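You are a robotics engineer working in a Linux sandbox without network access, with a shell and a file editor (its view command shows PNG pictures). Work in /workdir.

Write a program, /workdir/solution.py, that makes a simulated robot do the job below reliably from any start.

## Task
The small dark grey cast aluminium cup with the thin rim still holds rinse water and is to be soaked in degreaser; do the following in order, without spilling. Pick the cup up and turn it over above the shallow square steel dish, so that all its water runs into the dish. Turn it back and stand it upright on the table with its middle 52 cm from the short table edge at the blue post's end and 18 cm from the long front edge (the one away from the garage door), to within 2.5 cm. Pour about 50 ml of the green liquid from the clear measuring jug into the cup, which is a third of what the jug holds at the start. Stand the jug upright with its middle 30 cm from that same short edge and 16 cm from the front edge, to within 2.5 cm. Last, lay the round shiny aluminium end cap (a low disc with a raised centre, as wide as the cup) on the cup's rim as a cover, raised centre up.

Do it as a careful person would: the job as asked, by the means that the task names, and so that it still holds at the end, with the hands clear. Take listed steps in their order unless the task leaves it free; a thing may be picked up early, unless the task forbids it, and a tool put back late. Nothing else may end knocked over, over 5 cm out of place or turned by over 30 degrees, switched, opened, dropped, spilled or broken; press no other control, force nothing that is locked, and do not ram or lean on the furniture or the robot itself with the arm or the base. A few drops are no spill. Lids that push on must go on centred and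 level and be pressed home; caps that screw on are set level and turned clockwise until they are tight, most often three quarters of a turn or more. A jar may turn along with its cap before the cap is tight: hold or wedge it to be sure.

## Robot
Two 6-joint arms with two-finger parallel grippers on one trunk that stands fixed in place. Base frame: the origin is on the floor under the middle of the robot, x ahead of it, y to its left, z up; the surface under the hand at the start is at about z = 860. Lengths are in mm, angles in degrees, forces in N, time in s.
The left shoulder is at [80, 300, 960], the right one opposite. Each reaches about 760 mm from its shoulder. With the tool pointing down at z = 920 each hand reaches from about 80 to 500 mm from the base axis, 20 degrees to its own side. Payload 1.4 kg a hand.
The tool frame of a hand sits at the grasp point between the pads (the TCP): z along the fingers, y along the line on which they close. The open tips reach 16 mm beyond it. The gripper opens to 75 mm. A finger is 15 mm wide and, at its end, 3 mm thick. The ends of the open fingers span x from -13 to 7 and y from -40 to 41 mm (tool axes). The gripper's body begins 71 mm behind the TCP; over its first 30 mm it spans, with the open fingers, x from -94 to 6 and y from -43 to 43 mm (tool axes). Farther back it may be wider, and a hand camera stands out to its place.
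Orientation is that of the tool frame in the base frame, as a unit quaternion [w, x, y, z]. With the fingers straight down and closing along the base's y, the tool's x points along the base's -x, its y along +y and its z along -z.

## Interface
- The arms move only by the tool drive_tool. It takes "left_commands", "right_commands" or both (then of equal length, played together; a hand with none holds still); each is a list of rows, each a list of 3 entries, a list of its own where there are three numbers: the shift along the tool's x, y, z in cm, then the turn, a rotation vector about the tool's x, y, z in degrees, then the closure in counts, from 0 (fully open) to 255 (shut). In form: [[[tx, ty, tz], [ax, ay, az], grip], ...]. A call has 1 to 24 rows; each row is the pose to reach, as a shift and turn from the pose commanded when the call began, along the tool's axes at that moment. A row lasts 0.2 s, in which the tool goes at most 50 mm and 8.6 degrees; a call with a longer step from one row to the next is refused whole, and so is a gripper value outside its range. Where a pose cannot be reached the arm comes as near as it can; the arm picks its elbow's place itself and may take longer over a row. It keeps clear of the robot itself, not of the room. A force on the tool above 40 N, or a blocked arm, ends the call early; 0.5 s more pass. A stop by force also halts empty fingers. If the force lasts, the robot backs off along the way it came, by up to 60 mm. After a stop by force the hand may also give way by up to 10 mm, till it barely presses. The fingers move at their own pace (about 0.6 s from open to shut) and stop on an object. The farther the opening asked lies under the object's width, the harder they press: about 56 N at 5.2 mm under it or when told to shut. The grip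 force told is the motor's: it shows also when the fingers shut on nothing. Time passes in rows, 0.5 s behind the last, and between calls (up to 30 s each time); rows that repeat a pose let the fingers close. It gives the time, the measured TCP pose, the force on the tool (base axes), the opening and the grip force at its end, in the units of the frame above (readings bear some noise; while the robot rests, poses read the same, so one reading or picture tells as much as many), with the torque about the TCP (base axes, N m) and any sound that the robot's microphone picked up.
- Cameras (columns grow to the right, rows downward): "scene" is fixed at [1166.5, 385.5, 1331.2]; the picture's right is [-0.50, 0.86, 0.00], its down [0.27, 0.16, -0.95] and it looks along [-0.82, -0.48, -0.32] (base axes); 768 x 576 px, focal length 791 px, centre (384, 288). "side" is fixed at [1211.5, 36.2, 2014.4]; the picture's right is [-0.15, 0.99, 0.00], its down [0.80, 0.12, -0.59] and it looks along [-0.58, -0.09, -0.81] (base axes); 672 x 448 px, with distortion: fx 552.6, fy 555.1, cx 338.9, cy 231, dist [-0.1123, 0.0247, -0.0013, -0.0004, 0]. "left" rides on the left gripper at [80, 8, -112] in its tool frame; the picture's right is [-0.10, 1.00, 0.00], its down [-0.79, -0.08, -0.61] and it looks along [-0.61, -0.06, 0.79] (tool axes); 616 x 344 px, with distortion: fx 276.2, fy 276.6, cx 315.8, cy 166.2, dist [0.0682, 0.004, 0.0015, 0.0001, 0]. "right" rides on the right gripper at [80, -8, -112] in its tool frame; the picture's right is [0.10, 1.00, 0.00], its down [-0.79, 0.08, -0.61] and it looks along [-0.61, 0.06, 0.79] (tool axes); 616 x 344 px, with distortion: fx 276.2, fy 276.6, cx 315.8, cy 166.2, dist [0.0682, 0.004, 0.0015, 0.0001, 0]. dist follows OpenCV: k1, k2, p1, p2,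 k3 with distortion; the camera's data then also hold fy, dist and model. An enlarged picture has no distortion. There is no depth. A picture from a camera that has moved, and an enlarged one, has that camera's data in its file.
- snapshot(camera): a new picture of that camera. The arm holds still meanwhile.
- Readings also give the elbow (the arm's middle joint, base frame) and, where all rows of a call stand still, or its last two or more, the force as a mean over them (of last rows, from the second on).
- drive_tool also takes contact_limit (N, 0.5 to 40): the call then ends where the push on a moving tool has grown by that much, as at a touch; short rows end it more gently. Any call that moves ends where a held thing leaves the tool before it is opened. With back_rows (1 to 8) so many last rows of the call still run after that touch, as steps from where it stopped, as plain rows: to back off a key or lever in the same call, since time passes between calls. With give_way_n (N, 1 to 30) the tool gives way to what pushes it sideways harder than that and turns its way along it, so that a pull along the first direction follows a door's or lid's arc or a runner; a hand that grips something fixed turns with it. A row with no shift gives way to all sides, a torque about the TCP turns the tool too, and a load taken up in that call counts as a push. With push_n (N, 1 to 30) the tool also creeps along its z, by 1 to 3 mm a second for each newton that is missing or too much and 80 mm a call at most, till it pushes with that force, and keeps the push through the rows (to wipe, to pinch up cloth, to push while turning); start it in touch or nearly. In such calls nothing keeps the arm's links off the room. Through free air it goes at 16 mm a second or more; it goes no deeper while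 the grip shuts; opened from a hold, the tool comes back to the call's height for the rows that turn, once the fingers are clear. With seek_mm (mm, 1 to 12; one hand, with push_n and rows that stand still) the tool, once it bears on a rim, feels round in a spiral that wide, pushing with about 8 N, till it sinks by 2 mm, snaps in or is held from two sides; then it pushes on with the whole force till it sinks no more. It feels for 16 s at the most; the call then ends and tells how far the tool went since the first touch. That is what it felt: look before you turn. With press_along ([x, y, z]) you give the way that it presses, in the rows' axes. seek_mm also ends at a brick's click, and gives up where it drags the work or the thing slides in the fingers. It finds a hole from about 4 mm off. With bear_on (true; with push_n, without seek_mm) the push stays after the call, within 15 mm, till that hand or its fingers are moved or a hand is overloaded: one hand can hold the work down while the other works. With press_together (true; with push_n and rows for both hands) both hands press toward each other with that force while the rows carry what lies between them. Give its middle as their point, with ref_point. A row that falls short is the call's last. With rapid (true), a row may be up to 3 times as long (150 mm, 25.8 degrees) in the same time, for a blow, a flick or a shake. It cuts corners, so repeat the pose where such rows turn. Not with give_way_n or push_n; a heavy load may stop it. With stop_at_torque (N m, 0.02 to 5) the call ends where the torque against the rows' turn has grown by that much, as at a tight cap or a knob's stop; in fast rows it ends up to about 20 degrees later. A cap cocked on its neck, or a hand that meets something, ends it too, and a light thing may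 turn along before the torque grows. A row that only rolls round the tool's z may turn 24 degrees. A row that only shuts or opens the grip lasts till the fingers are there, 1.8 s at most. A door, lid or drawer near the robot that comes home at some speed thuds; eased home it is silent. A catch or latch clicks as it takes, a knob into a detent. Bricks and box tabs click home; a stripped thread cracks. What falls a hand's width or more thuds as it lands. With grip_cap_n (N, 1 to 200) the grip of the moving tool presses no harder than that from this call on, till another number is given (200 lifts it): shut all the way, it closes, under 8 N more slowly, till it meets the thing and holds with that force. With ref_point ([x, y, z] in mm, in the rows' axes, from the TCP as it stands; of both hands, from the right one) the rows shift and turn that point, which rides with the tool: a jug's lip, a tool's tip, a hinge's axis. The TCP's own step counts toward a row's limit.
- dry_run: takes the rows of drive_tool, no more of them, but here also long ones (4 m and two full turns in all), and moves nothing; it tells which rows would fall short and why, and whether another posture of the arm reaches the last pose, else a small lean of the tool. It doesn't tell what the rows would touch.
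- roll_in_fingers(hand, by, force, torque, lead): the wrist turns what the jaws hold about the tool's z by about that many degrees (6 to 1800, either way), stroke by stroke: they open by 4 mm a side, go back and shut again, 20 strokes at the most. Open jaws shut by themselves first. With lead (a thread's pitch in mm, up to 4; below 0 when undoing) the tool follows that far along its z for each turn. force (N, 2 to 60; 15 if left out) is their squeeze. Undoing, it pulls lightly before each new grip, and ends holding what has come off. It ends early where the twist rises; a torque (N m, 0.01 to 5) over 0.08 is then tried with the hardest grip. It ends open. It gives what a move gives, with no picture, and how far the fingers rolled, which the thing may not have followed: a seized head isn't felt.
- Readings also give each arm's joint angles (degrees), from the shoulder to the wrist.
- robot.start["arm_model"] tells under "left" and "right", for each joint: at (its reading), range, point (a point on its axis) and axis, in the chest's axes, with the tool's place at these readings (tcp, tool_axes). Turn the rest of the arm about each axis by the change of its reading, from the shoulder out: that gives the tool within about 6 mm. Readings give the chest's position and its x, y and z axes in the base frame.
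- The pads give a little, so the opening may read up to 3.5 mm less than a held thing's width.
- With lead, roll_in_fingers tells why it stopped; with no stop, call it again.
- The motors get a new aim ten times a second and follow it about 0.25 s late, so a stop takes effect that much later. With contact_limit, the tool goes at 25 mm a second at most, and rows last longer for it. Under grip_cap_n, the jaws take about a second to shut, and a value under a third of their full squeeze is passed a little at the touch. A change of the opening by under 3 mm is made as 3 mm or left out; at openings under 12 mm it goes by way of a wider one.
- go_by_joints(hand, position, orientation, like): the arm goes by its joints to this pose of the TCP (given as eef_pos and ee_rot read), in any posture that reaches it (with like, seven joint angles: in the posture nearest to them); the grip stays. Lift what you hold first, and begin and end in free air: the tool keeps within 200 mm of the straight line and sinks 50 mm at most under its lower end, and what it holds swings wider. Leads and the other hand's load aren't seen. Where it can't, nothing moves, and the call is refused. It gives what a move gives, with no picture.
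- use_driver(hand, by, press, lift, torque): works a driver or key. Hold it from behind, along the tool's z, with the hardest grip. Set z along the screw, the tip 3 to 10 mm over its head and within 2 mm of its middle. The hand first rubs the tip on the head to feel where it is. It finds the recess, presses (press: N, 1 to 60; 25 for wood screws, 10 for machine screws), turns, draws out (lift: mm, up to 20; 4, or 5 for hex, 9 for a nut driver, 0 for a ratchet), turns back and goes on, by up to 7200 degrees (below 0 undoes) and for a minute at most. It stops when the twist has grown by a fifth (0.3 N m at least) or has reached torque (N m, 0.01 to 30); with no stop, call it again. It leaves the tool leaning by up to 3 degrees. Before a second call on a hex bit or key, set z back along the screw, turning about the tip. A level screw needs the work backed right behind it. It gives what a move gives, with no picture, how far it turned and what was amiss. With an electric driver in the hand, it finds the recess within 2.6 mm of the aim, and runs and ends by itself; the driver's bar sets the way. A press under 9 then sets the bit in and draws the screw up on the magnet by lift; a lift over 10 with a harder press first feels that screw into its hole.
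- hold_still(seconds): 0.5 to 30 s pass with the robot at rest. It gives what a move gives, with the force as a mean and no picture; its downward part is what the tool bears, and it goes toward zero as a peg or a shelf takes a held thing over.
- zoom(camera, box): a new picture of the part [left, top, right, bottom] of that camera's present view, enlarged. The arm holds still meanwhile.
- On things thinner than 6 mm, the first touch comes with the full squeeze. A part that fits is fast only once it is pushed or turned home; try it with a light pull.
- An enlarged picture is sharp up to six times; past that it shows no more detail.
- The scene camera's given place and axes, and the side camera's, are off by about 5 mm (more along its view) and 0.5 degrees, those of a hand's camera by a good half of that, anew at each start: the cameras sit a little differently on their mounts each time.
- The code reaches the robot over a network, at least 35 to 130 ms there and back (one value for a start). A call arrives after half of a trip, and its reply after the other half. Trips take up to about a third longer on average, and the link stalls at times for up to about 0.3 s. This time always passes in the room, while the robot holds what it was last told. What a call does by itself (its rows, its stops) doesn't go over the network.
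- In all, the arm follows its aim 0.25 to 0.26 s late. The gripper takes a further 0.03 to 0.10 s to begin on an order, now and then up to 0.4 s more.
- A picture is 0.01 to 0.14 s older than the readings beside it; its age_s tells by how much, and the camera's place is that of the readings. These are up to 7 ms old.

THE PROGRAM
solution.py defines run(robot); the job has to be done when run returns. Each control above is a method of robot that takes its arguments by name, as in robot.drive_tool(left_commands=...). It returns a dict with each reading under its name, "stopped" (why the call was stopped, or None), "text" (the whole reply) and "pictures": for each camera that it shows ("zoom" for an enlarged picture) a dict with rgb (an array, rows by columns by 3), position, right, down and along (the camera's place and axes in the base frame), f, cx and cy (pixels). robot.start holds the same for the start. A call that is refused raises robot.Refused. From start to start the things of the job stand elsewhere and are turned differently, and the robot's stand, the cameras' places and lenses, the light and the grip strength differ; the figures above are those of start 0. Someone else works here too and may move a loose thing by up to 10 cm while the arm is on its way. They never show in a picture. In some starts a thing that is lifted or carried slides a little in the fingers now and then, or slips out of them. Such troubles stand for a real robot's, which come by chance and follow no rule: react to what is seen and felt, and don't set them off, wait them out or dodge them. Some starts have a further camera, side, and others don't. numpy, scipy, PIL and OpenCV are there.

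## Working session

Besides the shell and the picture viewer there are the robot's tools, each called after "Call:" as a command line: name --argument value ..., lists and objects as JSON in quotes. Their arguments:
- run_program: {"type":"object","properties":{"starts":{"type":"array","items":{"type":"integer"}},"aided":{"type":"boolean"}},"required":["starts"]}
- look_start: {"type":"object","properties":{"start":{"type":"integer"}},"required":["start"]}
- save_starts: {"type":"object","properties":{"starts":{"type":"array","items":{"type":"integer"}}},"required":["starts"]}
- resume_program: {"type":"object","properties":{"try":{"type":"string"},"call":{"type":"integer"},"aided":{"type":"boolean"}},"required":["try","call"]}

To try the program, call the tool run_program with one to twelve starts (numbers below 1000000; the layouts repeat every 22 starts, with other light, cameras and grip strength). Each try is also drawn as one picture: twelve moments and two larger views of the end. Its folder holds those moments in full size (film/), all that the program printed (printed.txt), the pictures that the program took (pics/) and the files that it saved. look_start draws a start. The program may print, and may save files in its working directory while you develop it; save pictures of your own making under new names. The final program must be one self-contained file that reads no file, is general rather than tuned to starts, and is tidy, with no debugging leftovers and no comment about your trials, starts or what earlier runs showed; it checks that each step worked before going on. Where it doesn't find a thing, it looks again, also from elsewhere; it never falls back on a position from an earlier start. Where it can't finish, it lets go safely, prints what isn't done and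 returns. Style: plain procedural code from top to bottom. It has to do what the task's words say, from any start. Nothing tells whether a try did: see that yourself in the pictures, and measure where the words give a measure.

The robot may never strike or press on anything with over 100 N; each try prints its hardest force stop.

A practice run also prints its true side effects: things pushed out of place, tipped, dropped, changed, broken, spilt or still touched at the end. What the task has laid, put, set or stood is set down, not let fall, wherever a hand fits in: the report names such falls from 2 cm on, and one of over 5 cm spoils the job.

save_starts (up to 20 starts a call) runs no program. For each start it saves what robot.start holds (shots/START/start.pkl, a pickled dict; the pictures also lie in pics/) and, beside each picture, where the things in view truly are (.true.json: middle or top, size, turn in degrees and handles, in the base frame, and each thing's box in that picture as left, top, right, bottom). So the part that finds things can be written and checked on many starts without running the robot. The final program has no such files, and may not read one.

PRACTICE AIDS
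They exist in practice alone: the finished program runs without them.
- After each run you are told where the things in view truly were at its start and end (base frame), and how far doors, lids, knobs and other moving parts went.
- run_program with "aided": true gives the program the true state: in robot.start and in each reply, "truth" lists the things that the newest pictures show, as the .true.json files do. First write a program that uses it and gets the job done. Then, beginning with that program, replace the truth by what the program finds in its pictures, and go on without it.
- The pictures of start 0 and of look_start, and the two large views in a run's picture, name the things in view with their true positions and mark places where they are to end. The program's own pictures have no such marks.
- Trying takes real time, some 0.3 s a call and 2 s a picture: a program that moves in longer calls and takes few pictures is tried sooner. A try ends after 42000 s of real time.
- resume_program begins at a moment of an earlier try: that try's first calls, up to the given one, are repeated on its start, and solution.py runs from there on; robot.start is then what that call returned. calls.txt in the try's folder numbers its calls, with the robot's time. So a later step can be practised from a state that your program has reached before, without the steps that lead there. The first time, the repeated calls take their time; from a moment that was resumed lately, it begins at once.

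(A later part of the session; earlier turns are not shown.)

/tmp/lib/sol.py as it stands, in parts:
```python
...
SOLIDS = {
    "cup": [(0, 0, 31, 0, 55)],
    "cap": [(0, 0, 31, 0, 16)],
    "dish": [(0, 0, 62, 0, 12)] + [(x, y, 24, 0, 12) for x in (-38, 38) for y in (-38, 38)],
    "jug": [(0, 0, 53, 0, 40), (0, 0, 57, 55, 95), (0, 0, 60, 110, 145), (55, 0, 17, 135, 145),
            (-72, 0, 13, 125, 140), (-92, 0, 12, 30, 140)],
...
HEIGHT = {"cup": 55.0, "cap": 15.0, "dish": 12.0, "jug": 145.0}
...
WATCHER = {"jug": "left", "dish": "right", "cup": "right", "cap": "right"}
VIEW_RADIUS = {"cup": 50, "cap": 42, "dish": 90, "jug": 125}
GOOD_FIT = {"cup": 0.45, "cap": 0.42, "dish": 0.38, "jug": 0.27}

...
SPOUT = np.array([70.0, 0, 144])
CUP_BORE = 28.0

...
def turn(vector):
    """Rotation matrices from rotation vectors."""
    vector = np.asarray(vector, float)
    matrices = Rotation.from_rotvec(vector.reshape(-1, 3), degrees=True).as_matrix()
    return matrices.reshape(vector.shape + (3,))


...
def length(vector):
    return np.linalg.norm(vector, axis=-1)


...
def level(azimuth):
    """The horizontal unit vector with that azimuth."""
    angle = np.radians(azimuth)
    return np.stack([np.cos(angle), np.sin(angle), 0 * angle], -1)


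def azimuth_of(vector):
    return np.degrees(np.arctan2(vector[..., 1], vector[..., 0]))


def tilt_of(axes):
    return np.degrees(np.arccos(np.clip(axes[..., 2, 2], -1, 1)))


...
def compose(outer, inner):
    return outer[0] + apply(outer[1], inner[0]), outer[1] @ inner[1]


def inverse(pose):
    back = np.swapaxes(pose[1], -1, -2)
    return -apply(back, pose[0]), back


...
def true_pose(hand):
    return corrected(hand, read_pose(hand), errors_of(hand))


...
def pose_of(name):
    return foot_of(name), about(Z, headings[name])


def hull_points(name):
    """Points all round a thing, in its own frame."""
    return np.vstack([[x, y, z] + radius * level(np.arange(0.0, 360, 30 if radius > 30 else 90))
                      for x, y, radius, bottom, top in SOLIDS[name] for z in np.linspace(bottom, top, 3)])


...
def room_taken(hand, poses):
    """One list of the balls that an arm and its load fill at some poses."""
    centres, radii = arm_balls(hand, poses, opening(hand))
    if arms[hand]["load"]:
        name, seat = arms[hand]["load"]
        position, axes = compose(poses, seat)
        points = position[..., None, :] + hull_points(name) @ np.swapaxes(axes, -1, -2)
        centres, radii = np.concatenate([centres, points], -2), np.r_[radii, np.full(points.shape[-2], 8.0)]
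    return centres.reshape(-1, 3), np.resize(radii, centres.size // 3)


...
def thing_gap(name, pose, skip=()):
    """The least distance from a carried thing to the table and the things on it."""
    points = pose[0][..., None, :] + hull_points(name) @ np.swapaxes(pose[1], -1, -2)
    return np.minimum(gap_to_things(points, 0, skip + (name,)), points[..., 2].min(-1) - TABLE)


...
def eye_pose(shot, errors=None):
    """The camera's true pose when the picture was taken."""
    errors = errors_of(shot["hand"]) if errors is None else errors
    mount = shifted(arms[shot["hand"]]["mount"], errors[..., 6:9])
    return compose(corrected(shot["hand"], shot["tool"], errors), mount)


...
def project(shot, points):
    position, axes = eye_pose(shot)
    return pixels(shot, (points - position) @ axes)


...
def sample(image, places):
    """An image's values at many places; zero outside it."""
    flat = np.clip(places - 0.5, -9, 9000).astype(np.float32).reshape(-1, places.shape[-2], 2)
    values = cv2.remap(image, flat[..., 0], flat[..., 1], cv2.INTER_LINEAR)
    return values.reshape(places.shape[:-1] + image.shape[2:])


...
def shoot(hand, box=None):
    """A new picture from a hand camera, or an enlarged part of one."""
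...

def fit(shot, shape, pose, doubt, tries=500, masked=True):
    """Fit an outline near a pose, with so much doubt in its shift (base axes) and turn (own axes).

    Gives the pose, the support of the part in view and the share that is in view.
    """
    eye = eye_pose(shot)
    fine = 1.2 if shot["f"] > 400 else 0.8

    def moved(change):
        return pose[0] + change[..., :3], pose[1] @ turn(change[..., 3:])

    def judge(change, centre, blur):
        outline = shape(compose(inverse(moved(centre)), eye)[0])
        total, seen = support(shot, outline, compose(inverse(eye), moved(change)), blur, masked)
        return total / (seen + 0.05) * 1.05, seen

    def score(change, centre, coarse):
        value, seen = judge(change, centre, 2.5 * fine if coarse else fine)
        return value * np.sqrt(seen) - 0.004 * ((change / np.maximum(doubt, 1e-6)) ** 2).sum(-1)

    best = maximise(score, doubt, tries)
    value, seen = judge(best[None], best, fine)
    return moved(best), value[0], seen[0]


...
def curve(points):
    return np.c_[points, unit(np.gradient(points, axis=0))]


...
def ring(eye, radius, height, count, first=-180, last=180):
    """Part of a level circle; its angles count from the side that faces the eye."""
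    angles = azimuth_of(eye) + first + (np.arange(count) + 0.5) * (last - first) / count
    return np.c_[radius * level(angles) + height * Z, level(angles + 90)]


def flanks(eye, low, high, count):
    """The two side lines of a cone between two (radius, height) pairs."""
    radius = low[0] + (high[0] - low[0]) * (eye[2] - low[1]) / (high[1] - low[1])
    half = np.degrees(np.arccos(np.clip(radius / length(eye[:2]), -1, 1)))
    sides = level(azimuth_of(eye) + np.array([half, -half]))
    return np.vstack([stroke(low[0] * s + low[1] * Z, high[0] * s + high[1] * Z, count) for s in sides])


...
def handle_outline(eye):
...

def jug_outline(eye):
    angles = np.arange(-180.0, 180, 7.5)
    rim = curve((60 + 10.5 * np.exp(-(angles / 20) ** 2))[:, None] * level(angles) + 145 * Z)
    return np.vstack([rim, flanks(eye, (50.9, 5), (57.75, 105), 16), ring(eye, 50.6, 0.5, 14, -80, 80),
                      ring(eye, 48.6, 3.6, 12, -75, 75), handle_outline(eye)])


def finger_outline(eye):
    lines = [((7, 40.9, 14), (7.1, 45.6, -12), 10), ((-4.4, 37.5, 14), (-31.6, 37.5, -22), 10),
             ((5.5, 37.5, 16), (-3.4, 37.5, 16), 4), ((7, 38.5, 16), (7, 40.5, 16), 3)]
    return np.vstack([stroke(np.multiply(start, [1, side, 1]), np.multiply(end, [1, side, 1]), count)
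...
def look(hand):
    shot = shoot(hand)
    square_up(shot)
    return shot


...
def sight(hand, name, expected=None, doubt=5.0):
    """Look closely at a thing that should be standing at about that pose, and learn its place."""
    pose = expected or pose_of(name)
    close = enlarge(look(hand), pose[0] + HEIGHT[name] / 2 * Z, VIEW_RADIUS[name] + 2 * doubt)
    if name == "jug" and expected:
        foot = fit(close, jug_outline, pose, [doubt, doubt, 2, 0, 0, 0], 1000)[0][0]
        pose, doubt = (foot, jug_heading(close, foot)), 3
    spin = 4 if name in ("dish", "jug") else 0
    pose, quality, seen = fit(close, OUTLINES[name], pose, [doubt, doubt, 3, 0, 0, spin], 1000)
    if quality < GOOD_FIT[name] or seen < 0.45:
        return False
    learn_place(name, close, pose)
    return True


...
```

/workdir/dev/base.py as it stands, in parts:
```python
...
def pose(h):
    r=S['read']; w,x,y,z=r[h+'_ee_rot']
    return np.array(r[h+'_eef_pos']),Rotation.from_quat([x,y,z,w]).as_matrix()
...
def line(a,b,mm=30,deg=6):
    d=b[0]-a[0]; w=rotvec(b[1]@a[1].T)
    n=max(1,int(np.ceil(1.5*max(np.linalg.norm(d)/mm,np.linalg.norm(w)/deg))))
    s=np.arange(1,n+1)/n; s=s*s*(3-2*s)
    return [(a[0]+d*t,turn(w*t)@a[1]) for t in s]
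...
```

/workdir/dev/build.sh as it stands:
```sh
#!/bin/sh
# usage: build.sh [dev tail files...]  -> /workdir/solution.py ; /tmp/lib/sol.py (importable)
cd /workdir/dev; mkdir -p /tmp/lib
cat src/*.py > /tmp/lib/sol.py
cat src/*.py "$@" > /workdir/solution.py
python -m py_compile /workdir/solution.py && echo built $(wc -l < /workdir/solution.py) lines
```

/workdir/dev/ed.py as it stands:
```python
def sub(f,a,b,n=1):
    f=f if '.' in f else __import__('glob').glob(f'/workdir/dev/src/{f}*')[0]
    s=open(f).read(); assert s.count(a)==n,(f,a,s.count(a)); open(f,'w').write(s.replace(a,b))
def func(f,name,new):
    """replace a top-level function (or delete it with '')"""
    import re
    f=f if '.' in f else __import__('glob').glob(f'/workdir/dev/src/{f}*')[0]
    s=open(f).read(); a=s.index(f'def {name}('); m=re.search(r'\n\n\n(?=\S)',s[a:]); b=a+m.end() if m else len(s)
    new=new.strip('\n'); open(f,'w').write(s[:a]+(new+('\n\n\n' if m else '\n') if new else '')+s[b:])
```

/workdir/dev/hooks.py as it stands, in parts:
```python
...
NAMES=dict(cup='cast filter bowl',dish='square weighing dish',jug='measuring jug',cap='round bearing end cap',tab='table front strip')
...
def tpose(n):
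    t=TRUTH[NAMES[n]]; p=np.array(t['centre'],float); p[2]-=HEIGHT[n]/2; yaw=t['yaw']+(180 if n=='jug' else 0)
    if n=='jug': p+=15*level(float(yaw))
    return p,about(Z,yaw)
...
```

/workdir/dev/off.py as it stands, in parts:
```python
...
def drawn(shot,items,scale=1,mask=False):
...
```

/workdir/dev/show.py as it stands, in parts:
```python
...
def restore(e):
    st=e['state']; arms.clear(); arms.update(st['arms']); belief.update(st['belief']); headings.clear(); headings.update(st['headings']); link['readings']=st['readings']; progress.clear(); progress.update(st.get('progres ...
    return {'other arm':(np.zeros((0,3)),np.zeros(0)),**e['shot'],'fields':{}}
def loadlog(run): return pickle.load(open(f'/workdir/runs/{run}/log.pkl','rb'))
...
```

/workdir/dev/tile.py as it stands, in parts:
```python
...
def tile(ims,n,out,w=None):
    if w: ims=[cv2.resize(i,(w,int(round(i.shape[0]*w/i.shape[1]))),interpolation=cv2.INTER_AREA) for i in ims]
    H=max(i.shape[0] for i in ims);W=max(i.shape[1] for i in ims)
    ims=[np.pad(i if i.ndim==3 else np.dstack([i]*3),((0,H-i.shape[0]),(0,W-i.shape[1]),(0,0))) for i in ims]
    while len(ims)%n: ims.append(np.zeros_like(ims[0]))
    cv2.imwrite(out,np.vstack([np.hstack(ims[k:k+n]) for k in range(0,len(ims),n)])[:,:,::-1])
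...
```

View /tmp/a.png

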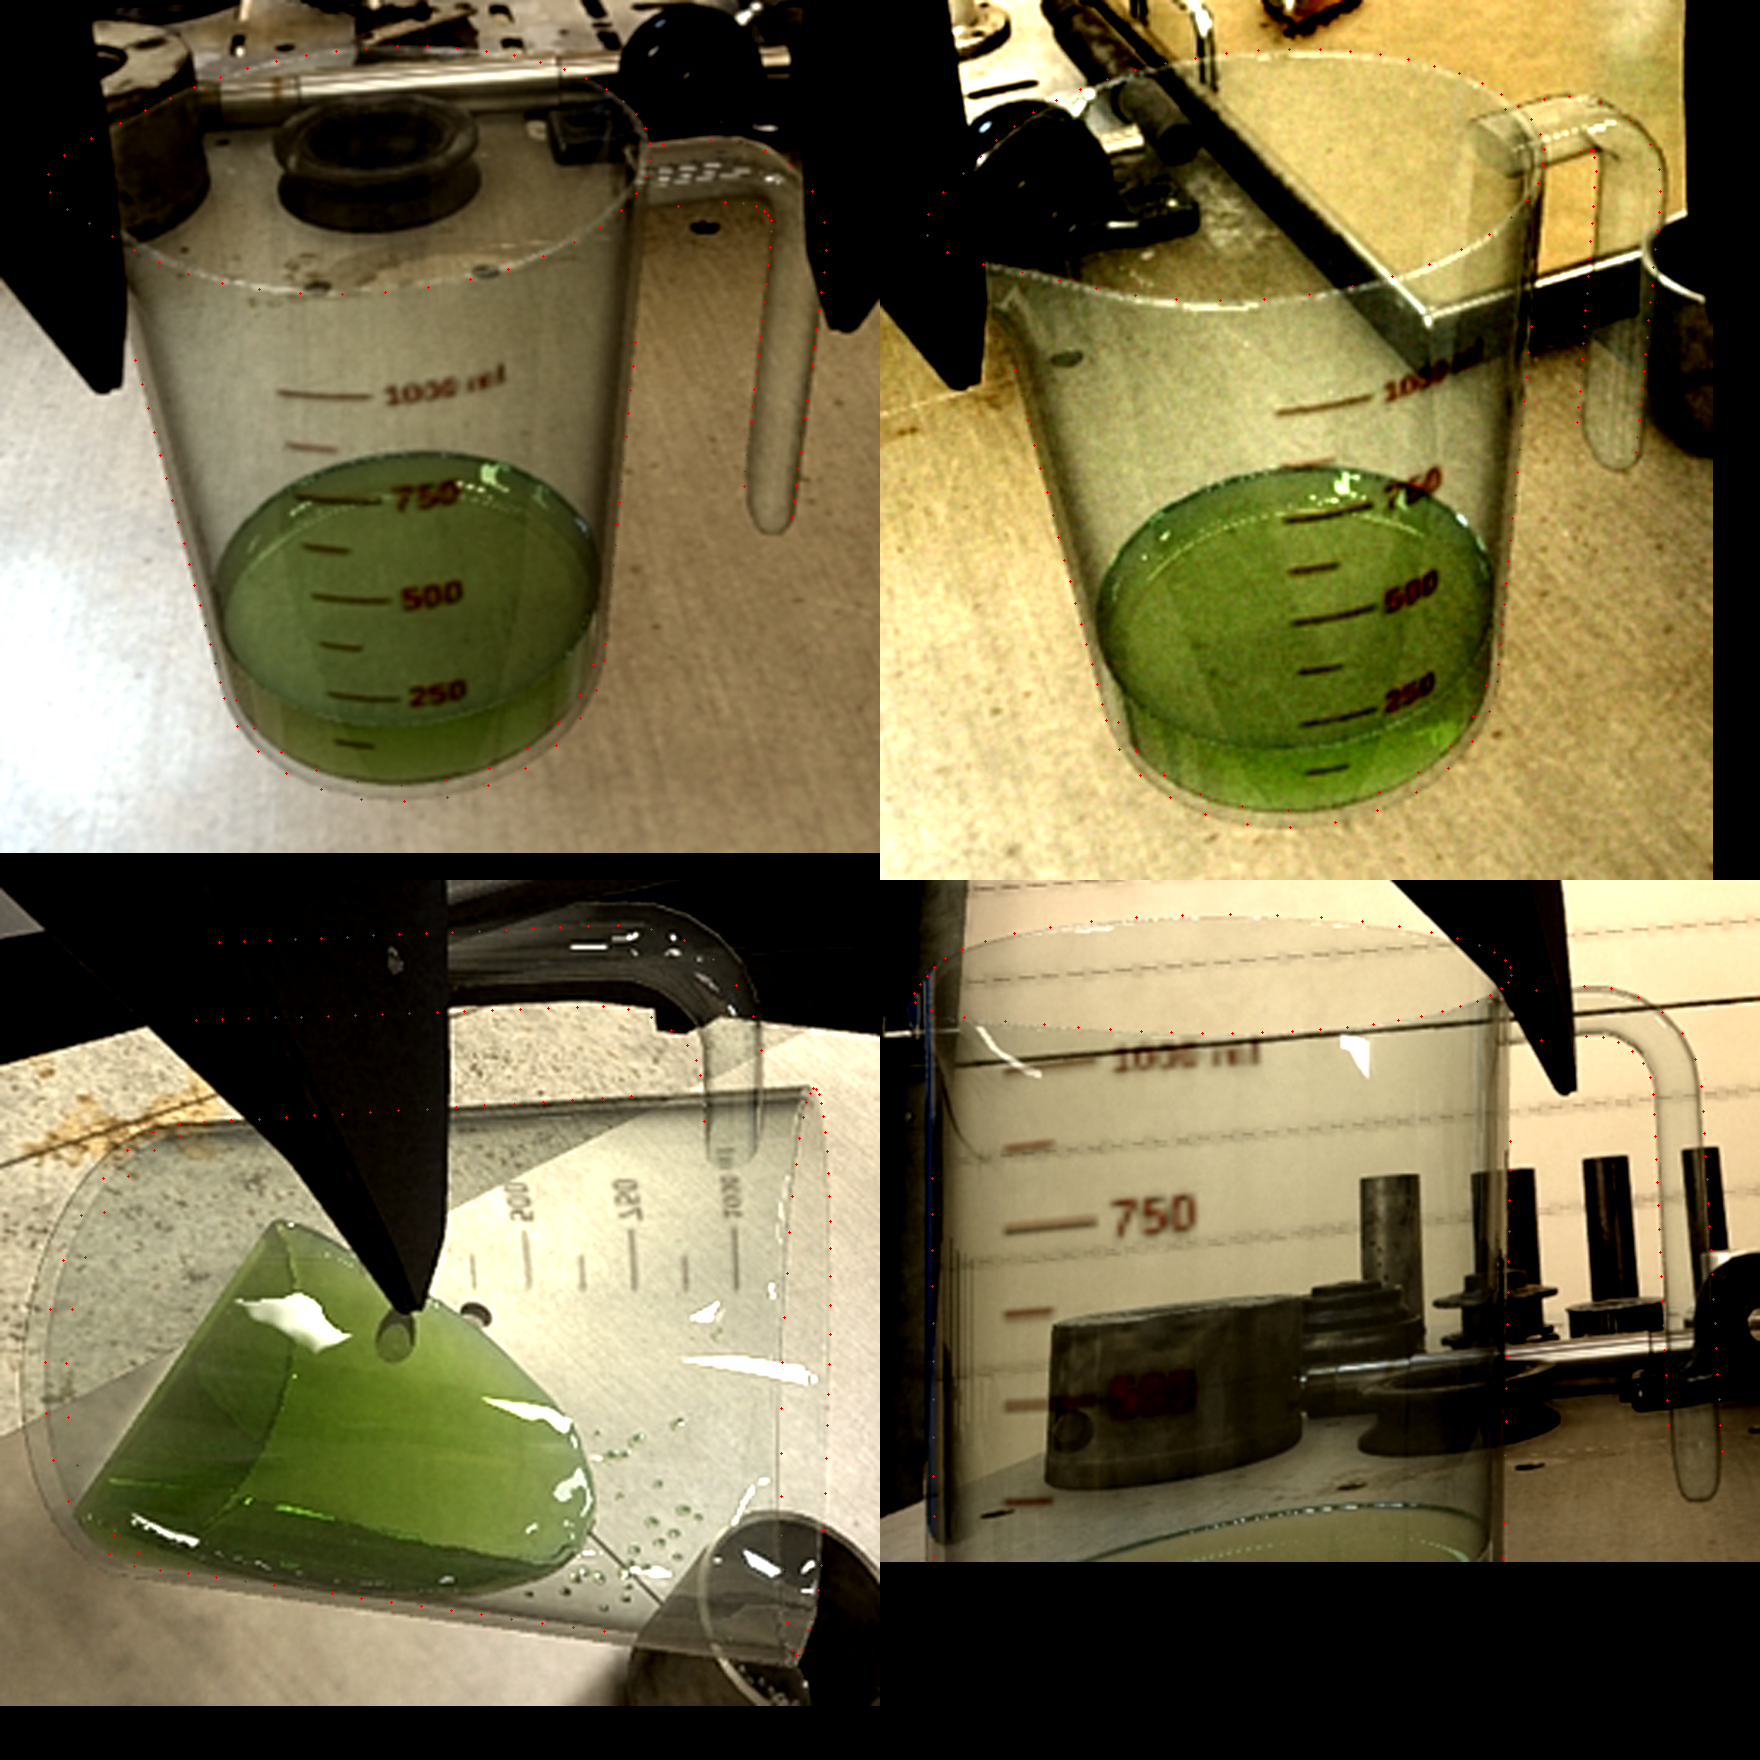

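```bash
cd /workdir/dev; python - <<'E'
from show import *
ims=[]
for run,i in (('012_start3',9),('012_start0',9),('012_start6',9),('012_start3',58),('012_start3',60)):
    e=loadlog(run)['log'][i]; k=restore(e)
    f=e['fits'][-1]; pose=compose(eye_pose(k),f[1]); print(run,i,pose[0],azimuth_of(pose[1][:,0]))
    z,a=np.meshgrid(np.arange(150,0,-0.2),np.arange(60,130,0.2),indexing='ij'); r=50.56+z*0.0685
    P=pose[0]+(r[...,None]*level(a)+z[...,None]*Z)@pose[1].T
    im=sample(k['rgb'],project(k,P)); red=np.log(im[...,0]+10.)-np.log(im[...,1]+10.)
    band=red[:,(a[0]>82)&(a[0]<88)].mean(1); band-=cv2.GaussianBlur(band[:,None],(0,0),15)[:,0]
    print([round(z[j,0],1) for j in range(5,len(band)-5) if band[j]>0.025 and band[j]==band[max(0,j-20):j+20].max()])
    for t in range(60,131,10): cv2.line(im,(int((t-60)*5),0),(int((t-60)*5),15),(255,0,0),1)
    ims.append(im)
tile(ims,5,'/tmp/a.png')
E
```

```text
012_start3 9 [493.11 303.41 858.34] 90.43700250884444
[]
012_start0 9 [582.45 106.66 861.73] 90.81350031964996
[np.float64(93.4)]
012_start6 9 [523.34 525.14 859.77] -143.46031269848353
[]
012_start3 58 [492.69 300.36 865.65] 91.26626188532099
[np.float64(121.4), np.float64(65.8)]
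012_start3 60 [491.25 302.11 862.05] 89.23943712484328
[np.float64(120.2), np.float64(93.8), np.float64(65.4)]
```

View /tmp/a.png

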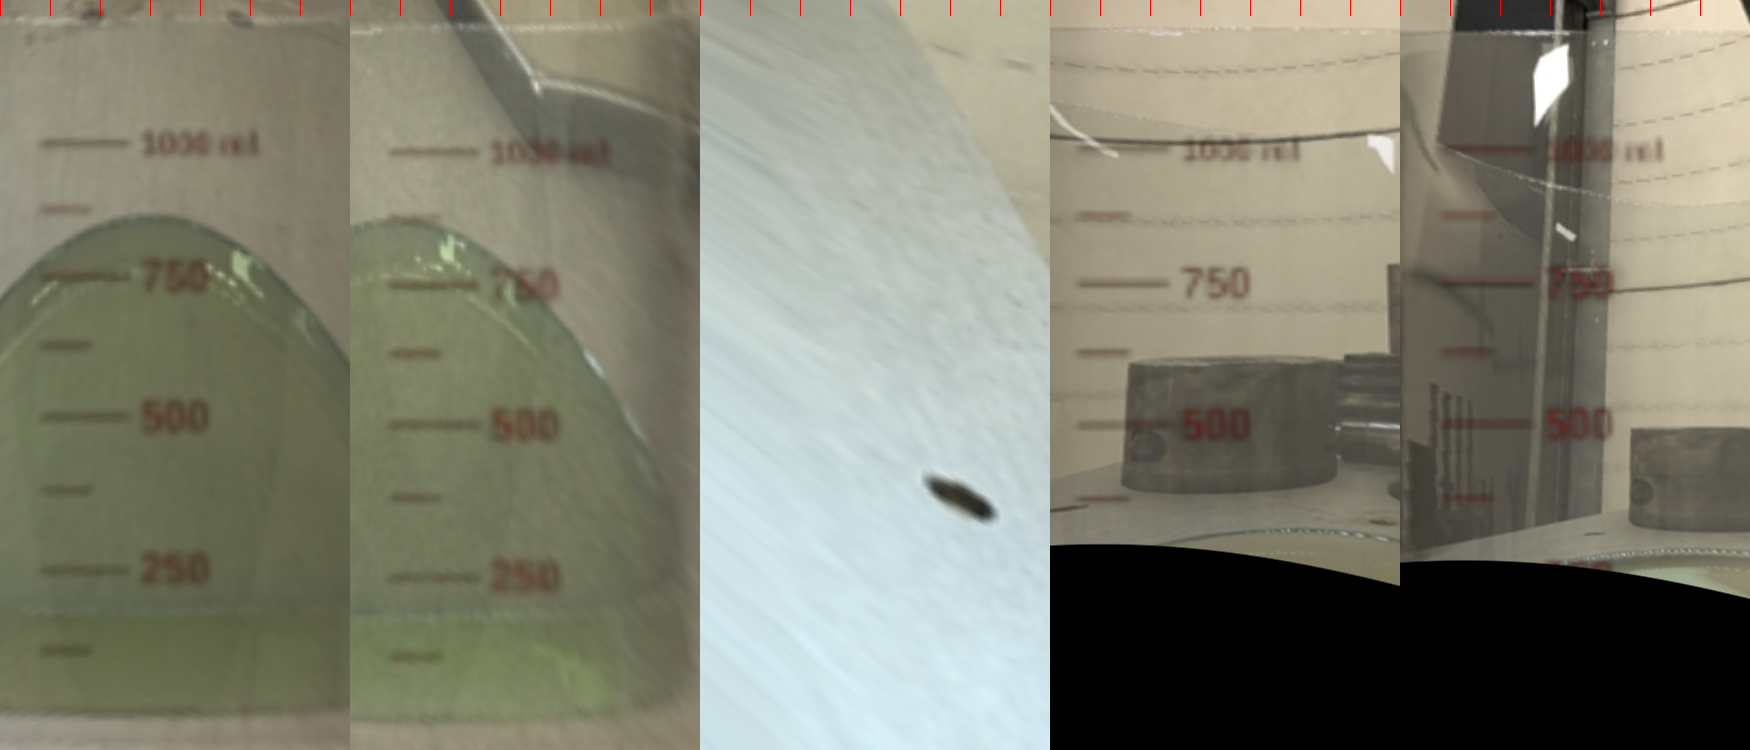

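```bash
cd /workdir/dev; python - <<'E'
from ed import *
func('30','jug_outline','''
def jug_outline(eye):
    angles = np.arange(-180.0, 180, 6)
    rim = curve((59.6 + 10.5 * np.exp(-(angles / 20) ** 2))[:, None] * level(angles) + 145 * Z)
    marks = [curve((50.6 + 0.0685 * z) * level(np.linspace(70, 84 - 8 * (step % 2), 3 - step % 2)) + (z + side) * Z)
             for step, z in enumerate(SCALE_MARKS) for side in (-0.9, 0.9)]
    return np.vstack(marks + [rim, flanks(eye, (50.9, 5), (57.75, 105), 20), flanks(eye, (48.5, 5), (55.35, 105), 10),
                              ring(eye, 50.6, 0.5, 20, -80, 80), ring(eye, 48.6, 3.6, 12, -75, 75),
                              handle_outline(eye)])
''')
sub('10','CUP_BORE = 28.0','SCALE_MARKS = (120.4, 107.0, 93.5, 79.7, 65.2, 50.4, 34.7)\nCUP_BORE = 28.0')
sub('30','def fit(shot, shape, pose, doubt, tries=500, masked=True):','def fit(shot, shape, pose, doubt, tries=1000, masked=True, pivot=(0, 0, 0)):')
sub('30','''        return pose[0] + change[..., :3], pose[1] @ turn(change[..., 3:])''','''        axes = pose[1] @ turn(change[..., 3:])
        return pose[0] + change[..., :3] + (pose[1] - axes) @ pivot, axes''')
func('30','enlarge','''
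def enlarge(shot, points, margin):
    """An enlarged picture of some points, or the picture itself if they are out of view."""
    places, size = project(shot, points), shot["rgb"].shape[1::-1]
    extra = margin * shot["f"] / length(points.mean(0) - eye_pose(shot)[0])
    low, high = np.clip(places.min(0) - extra, 0, size), np.clip(places.max(0) + extra, 0, size)
    if (high - low).min() < 20:
        return shot
    return shoot(shot["hand"], [int(value) for value in (*low, *high)])
''')
sub('20','''def hull_points(name):
    """Points all round a thing, in its own frame."""
    return np.vstack([[x, y, z] + radius * level(np.arange(0.0, 360, 30 if radius > 30 else 90))
                      for x, y, radius, bottom, top in SOLIDS[name] for z in np.linspace(bottom, top, 3)])''','''def hull_points(name, pose):
    """Points all round a thing that has this pose."""
    points = np.vstack([[x, y, z] + radius * level(np.arange(0.0, 360, 30 if radius > 30 else 90))
                        for x, y, radius, bottom, top in SOLIDS[name] for z in np.linspace(bottom, top, 3)])
    return pose[0][..., None, :] + points @ np.swapaxes(pose[1], -1, -2)''')
sub('20','''        position, axes = compose(poses, seat)
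        points = position[..., None, :] + hull_points(name) @ np.swapaxes(axes, -1, -2)
''','''        points = hull_points(name, compose(poses, seat))
''')
sub('20','points = pose[0][..., None, :] + hull_points(name) @ np.swapaxes(pose[1], -1, -2)','points = hull_points(name, pose)')
sub('40','enlarge(look(hand), pose[0] + HEIGHT[name] / 2 * Z, VIEW_RADIUS[name] + 2 * doubt)','enlarge(look(hand), hull_points(name, pose), 8 + 2 * doubt)')
sub('10','VIEW_RADIUS = {"cup": 50, "cap": 42, "dish": 90, "jug": 125}\n','')
E
./build.sh; cat > t_jug.py <<'E'
from show import *
L=loadlog('012_start3')['log']; ims=[]
for i in (62,64,69,71,73,75,77,94):
    e=L[i]; k=restore(e); T=e['state']['truth'][NAMES['jug']]; tool=true_pose('left')
    seat0=L[62]['state']['arms']['left']['load'][1]; g=inverse(seat0)[0]
    exp=compose(tool,seat0); o=f"{i} tilt {T['tilt']} prior {(exp[0]+exp[1]@[-15,0,72.5]-T['centre']).round(1)} {tilt_of(exp[1]):.1f} |"
    for d in (2,3):
        pose,q,seen=fit(k,jug_outline,exp,[d,d,d,4,4,4],2000,pivot=g)
        o+=f" c{(pose[0]+pose[1]@[-15,0,72.5]-T['centre']).round(1)} h{(pose[0]+pose[1]@[-95,0,80]-T['handles'][0]).round(1)} t{tilt_of(pose[1]):.1f} q{q:.2f} v{seen:.2f}|"
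    print(o); ims.append(drawn(k,[(jug_outline,pose)],1.5,True)[::-1,::-1].copy())
tile(ims[1:7],2,'/tmp/a.png')
for run,i in (('012_start3',9),('012_start0',9),('012_start3',58),('012_start3',60)):
    e=loadlog(run)['log'][i]; k=restore(e); tp=tpose(e['state']['truth'],'jug'); pose,q,seen=fit(k,jug_outline,tp,[5,5,3,0,0,4]); print(i,(pose[0]-tp[0]).round(1),round(q,2),round(seen,2))
E
python t_jug.py
```

```text
built 1173 lines
62 tilt 1 prior [-3.1 -0.8 -0.4] 0.1 | c[-0.5  0.7 -0.6] h[-10.1   0.8  -1.1] t2.6 q0.43 v0.12| c[ 0.8  2.6 -1.4] h[-8.5  2.6 -2.7] t2.6 q0.46 v0.11|
64 tilt 2 prior [-2.9 -1.6  1.4] 1.0 | c[ 2.7 -1.4  1.1] h[-7.3 -1.   1.1] t4.4 q0.38 v0.11| c[ 2.9 -1.2  0.8] h[-6.8 -0.9  0.7] t4.5 q0.38 v0.11|
69 tilt 1 prior [-0.8  1.7  5.4] 2.5 | c[2.1 5.6 0.3] h[1.9 7.3 1.5] t1.0 q0.51 v0.74| c[2.1 5.6 0.2] h[2.  7.2 1.5] t1.0 q0.51 v0.74|
71 tilt 35 prior [1.3 2.3 5.1] 33.5 | c[ 2.   8.  -2.6] h[ 2.4  8.6 -2.9] t34.7 q0.44 v0.73| c[ 2.   8.  -2.7] h[ 2.3  8.7 -3. ] t34.6 q0.44 v0.73|
73 tilt 51 prior [2.4 3.8 3.6] 49.9 | c[ 2.1  8.1 -3.1] h[ 1.8  9.4 -3.5] t50.7 q0.42 v0.72| c[ 2.5  8.4 -3.3] h[ 3.4  9.  -3.2] t51.3 q0.42 v0.72|
75 tilt 59 prior [2.1 3.2 2.9] 57.8 | c[ 2.2  7.3 -2.1] h[ 1.8 10.3 -1.6] t59.3 q0.41 v0.71| c[ 2.1  7.9 -2.1] h[ 0.1 13.9 -1.9] t59.2 q0.42 v0.71|
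77 tilt 59 prior [1.2 3.2 3.7] 57.7 | c[1.2 4.8 1.8] h[0.  9.6 1.7] t59.2 q0.34 v0.71| c[ 2.2  7.8 -2.2] h[ 1.4 11.1 -2.2] t59.0 q0.39 v0.71|
94 tilt 1 prior [-0.3  1.4  7. ] 1.9 | c[2.1 7.3 1. ] h[2.6 7.2 2. ] t1.7 q0.45 v0.77| c[ 1.5  8.  -1.1] h[ 1.7  8.5 -1. ] t1.9 q0.48 v0.77|
9 [ 5.9  1.1 -0.9] 0.52 0.92
9 [ 4.3 -2.3  1.6] 0.45 0.97
58 [ 5.  -1.6  5.7] 0.5 0.7
60 [3.1 0.  2. ] 0.48 0.67
```

View /tmp/a.png

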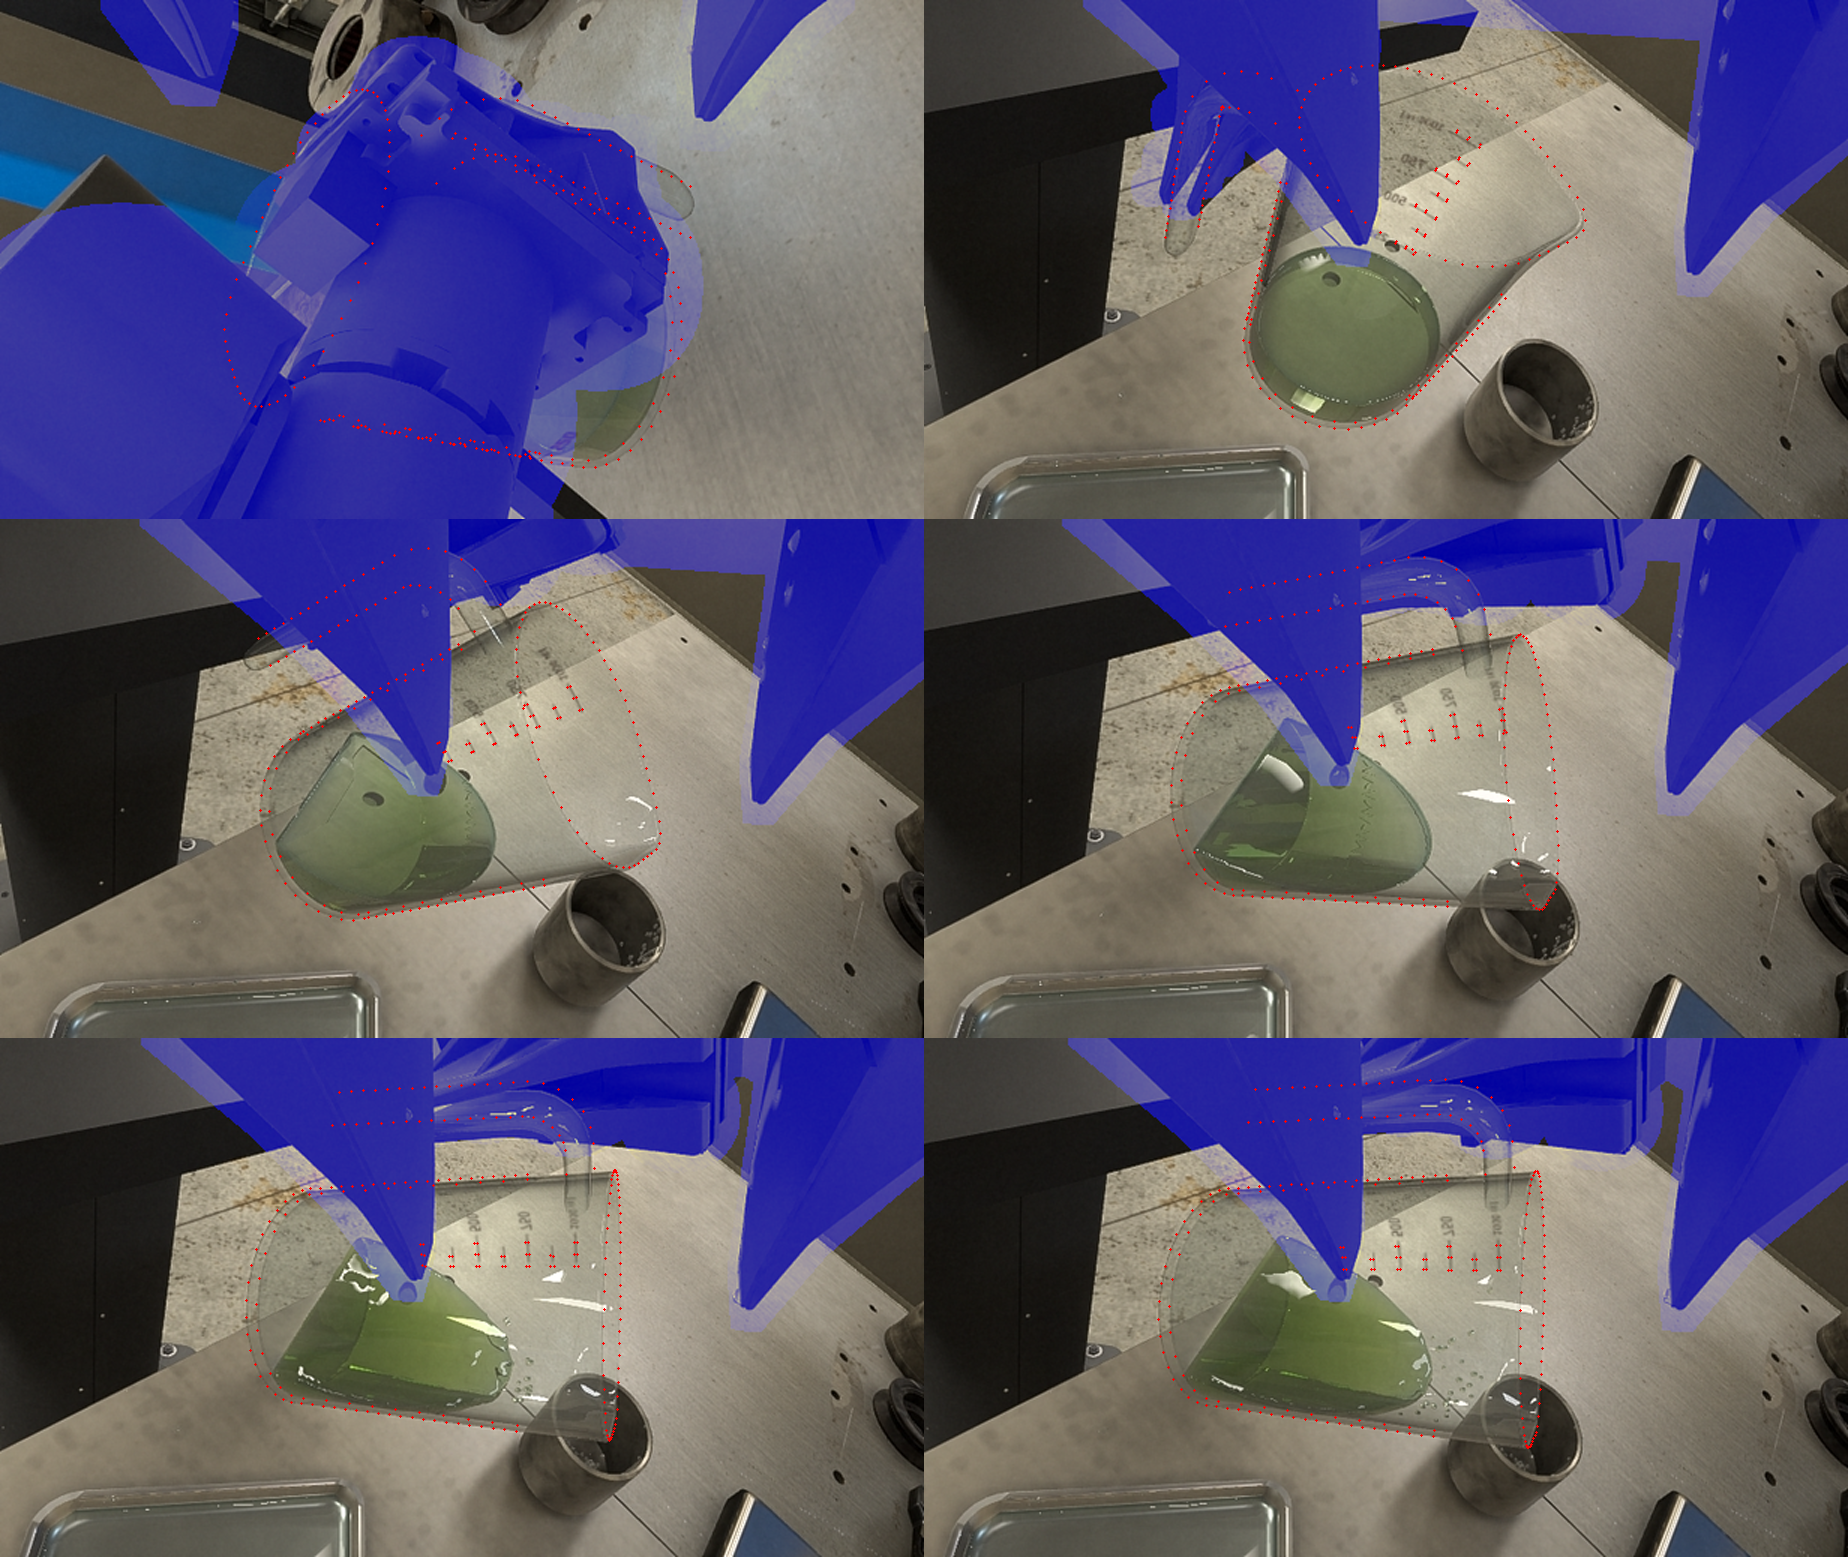

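```bash
cd /workdir/dev; python - <<'E'
from show import *
L=loadlog('012_start3')['log']; ims=[]; un=[]
k0=restore(L[67]); cup=compose(eye_pose(k0),L[67]['fits'][-1][1]); eye=eye_pose(k0)
for i in (79,84,85,87,88,89,91,92,95):
    e=L[i]; k=restore(e)
    pose,q,seen=fit(k,cup_outline,pose_of('cup'),[3,3,3,0,0,0]); az=azimuth_of(pose[0]-eye_pose(k)[0]); print(i,k['f'],pose[0].round(1),round(q,2))
    z,a=np.meshgrid(np.arange(56,-6,-0.25),np.arange(90,-90,-0.6),indexing='ij')
    im=sample(k['rgb'],project(k,pose[0]+28*level(a+az)+z[...,None]*Z))
    im=np.clip(im.astype(float)*3,0,255).astype(np.uint8)
    for t in range(0,56,10): cv2.line(im,(0,(56-t)*4),(10,(56-t)*4),(255,0,0),1)
    cv2.putText(im,str(i),(20,20),0,0.6,(255,0,0),2); un.append(cv2.resize(im,None,fx=2,fy=2))
tile(un,3,'/tmp/a.png')
E
```

```text
79 1325.0 [524.1  -5.2 864.7] 0.6
84 1325.0 [524.2  -3.8 863.3] 0.49
85 1325.0 [524.1  -4.3 864.1] 0.5
87 1325.0 [524.1  -4.1 863.6] 0.51
88 1325.0 [524.2  -4.5 864.3] 0.44
89 1325.0 [524.1  -4.4 864. ] 0.4
91 1325.0 [524.1  -4.4 863.8] 0.39
92 1325.0 [524.1  -4.9 864.6] 0.38
95 1343.0 [523.8  -4.3 863.7] 0.57
```

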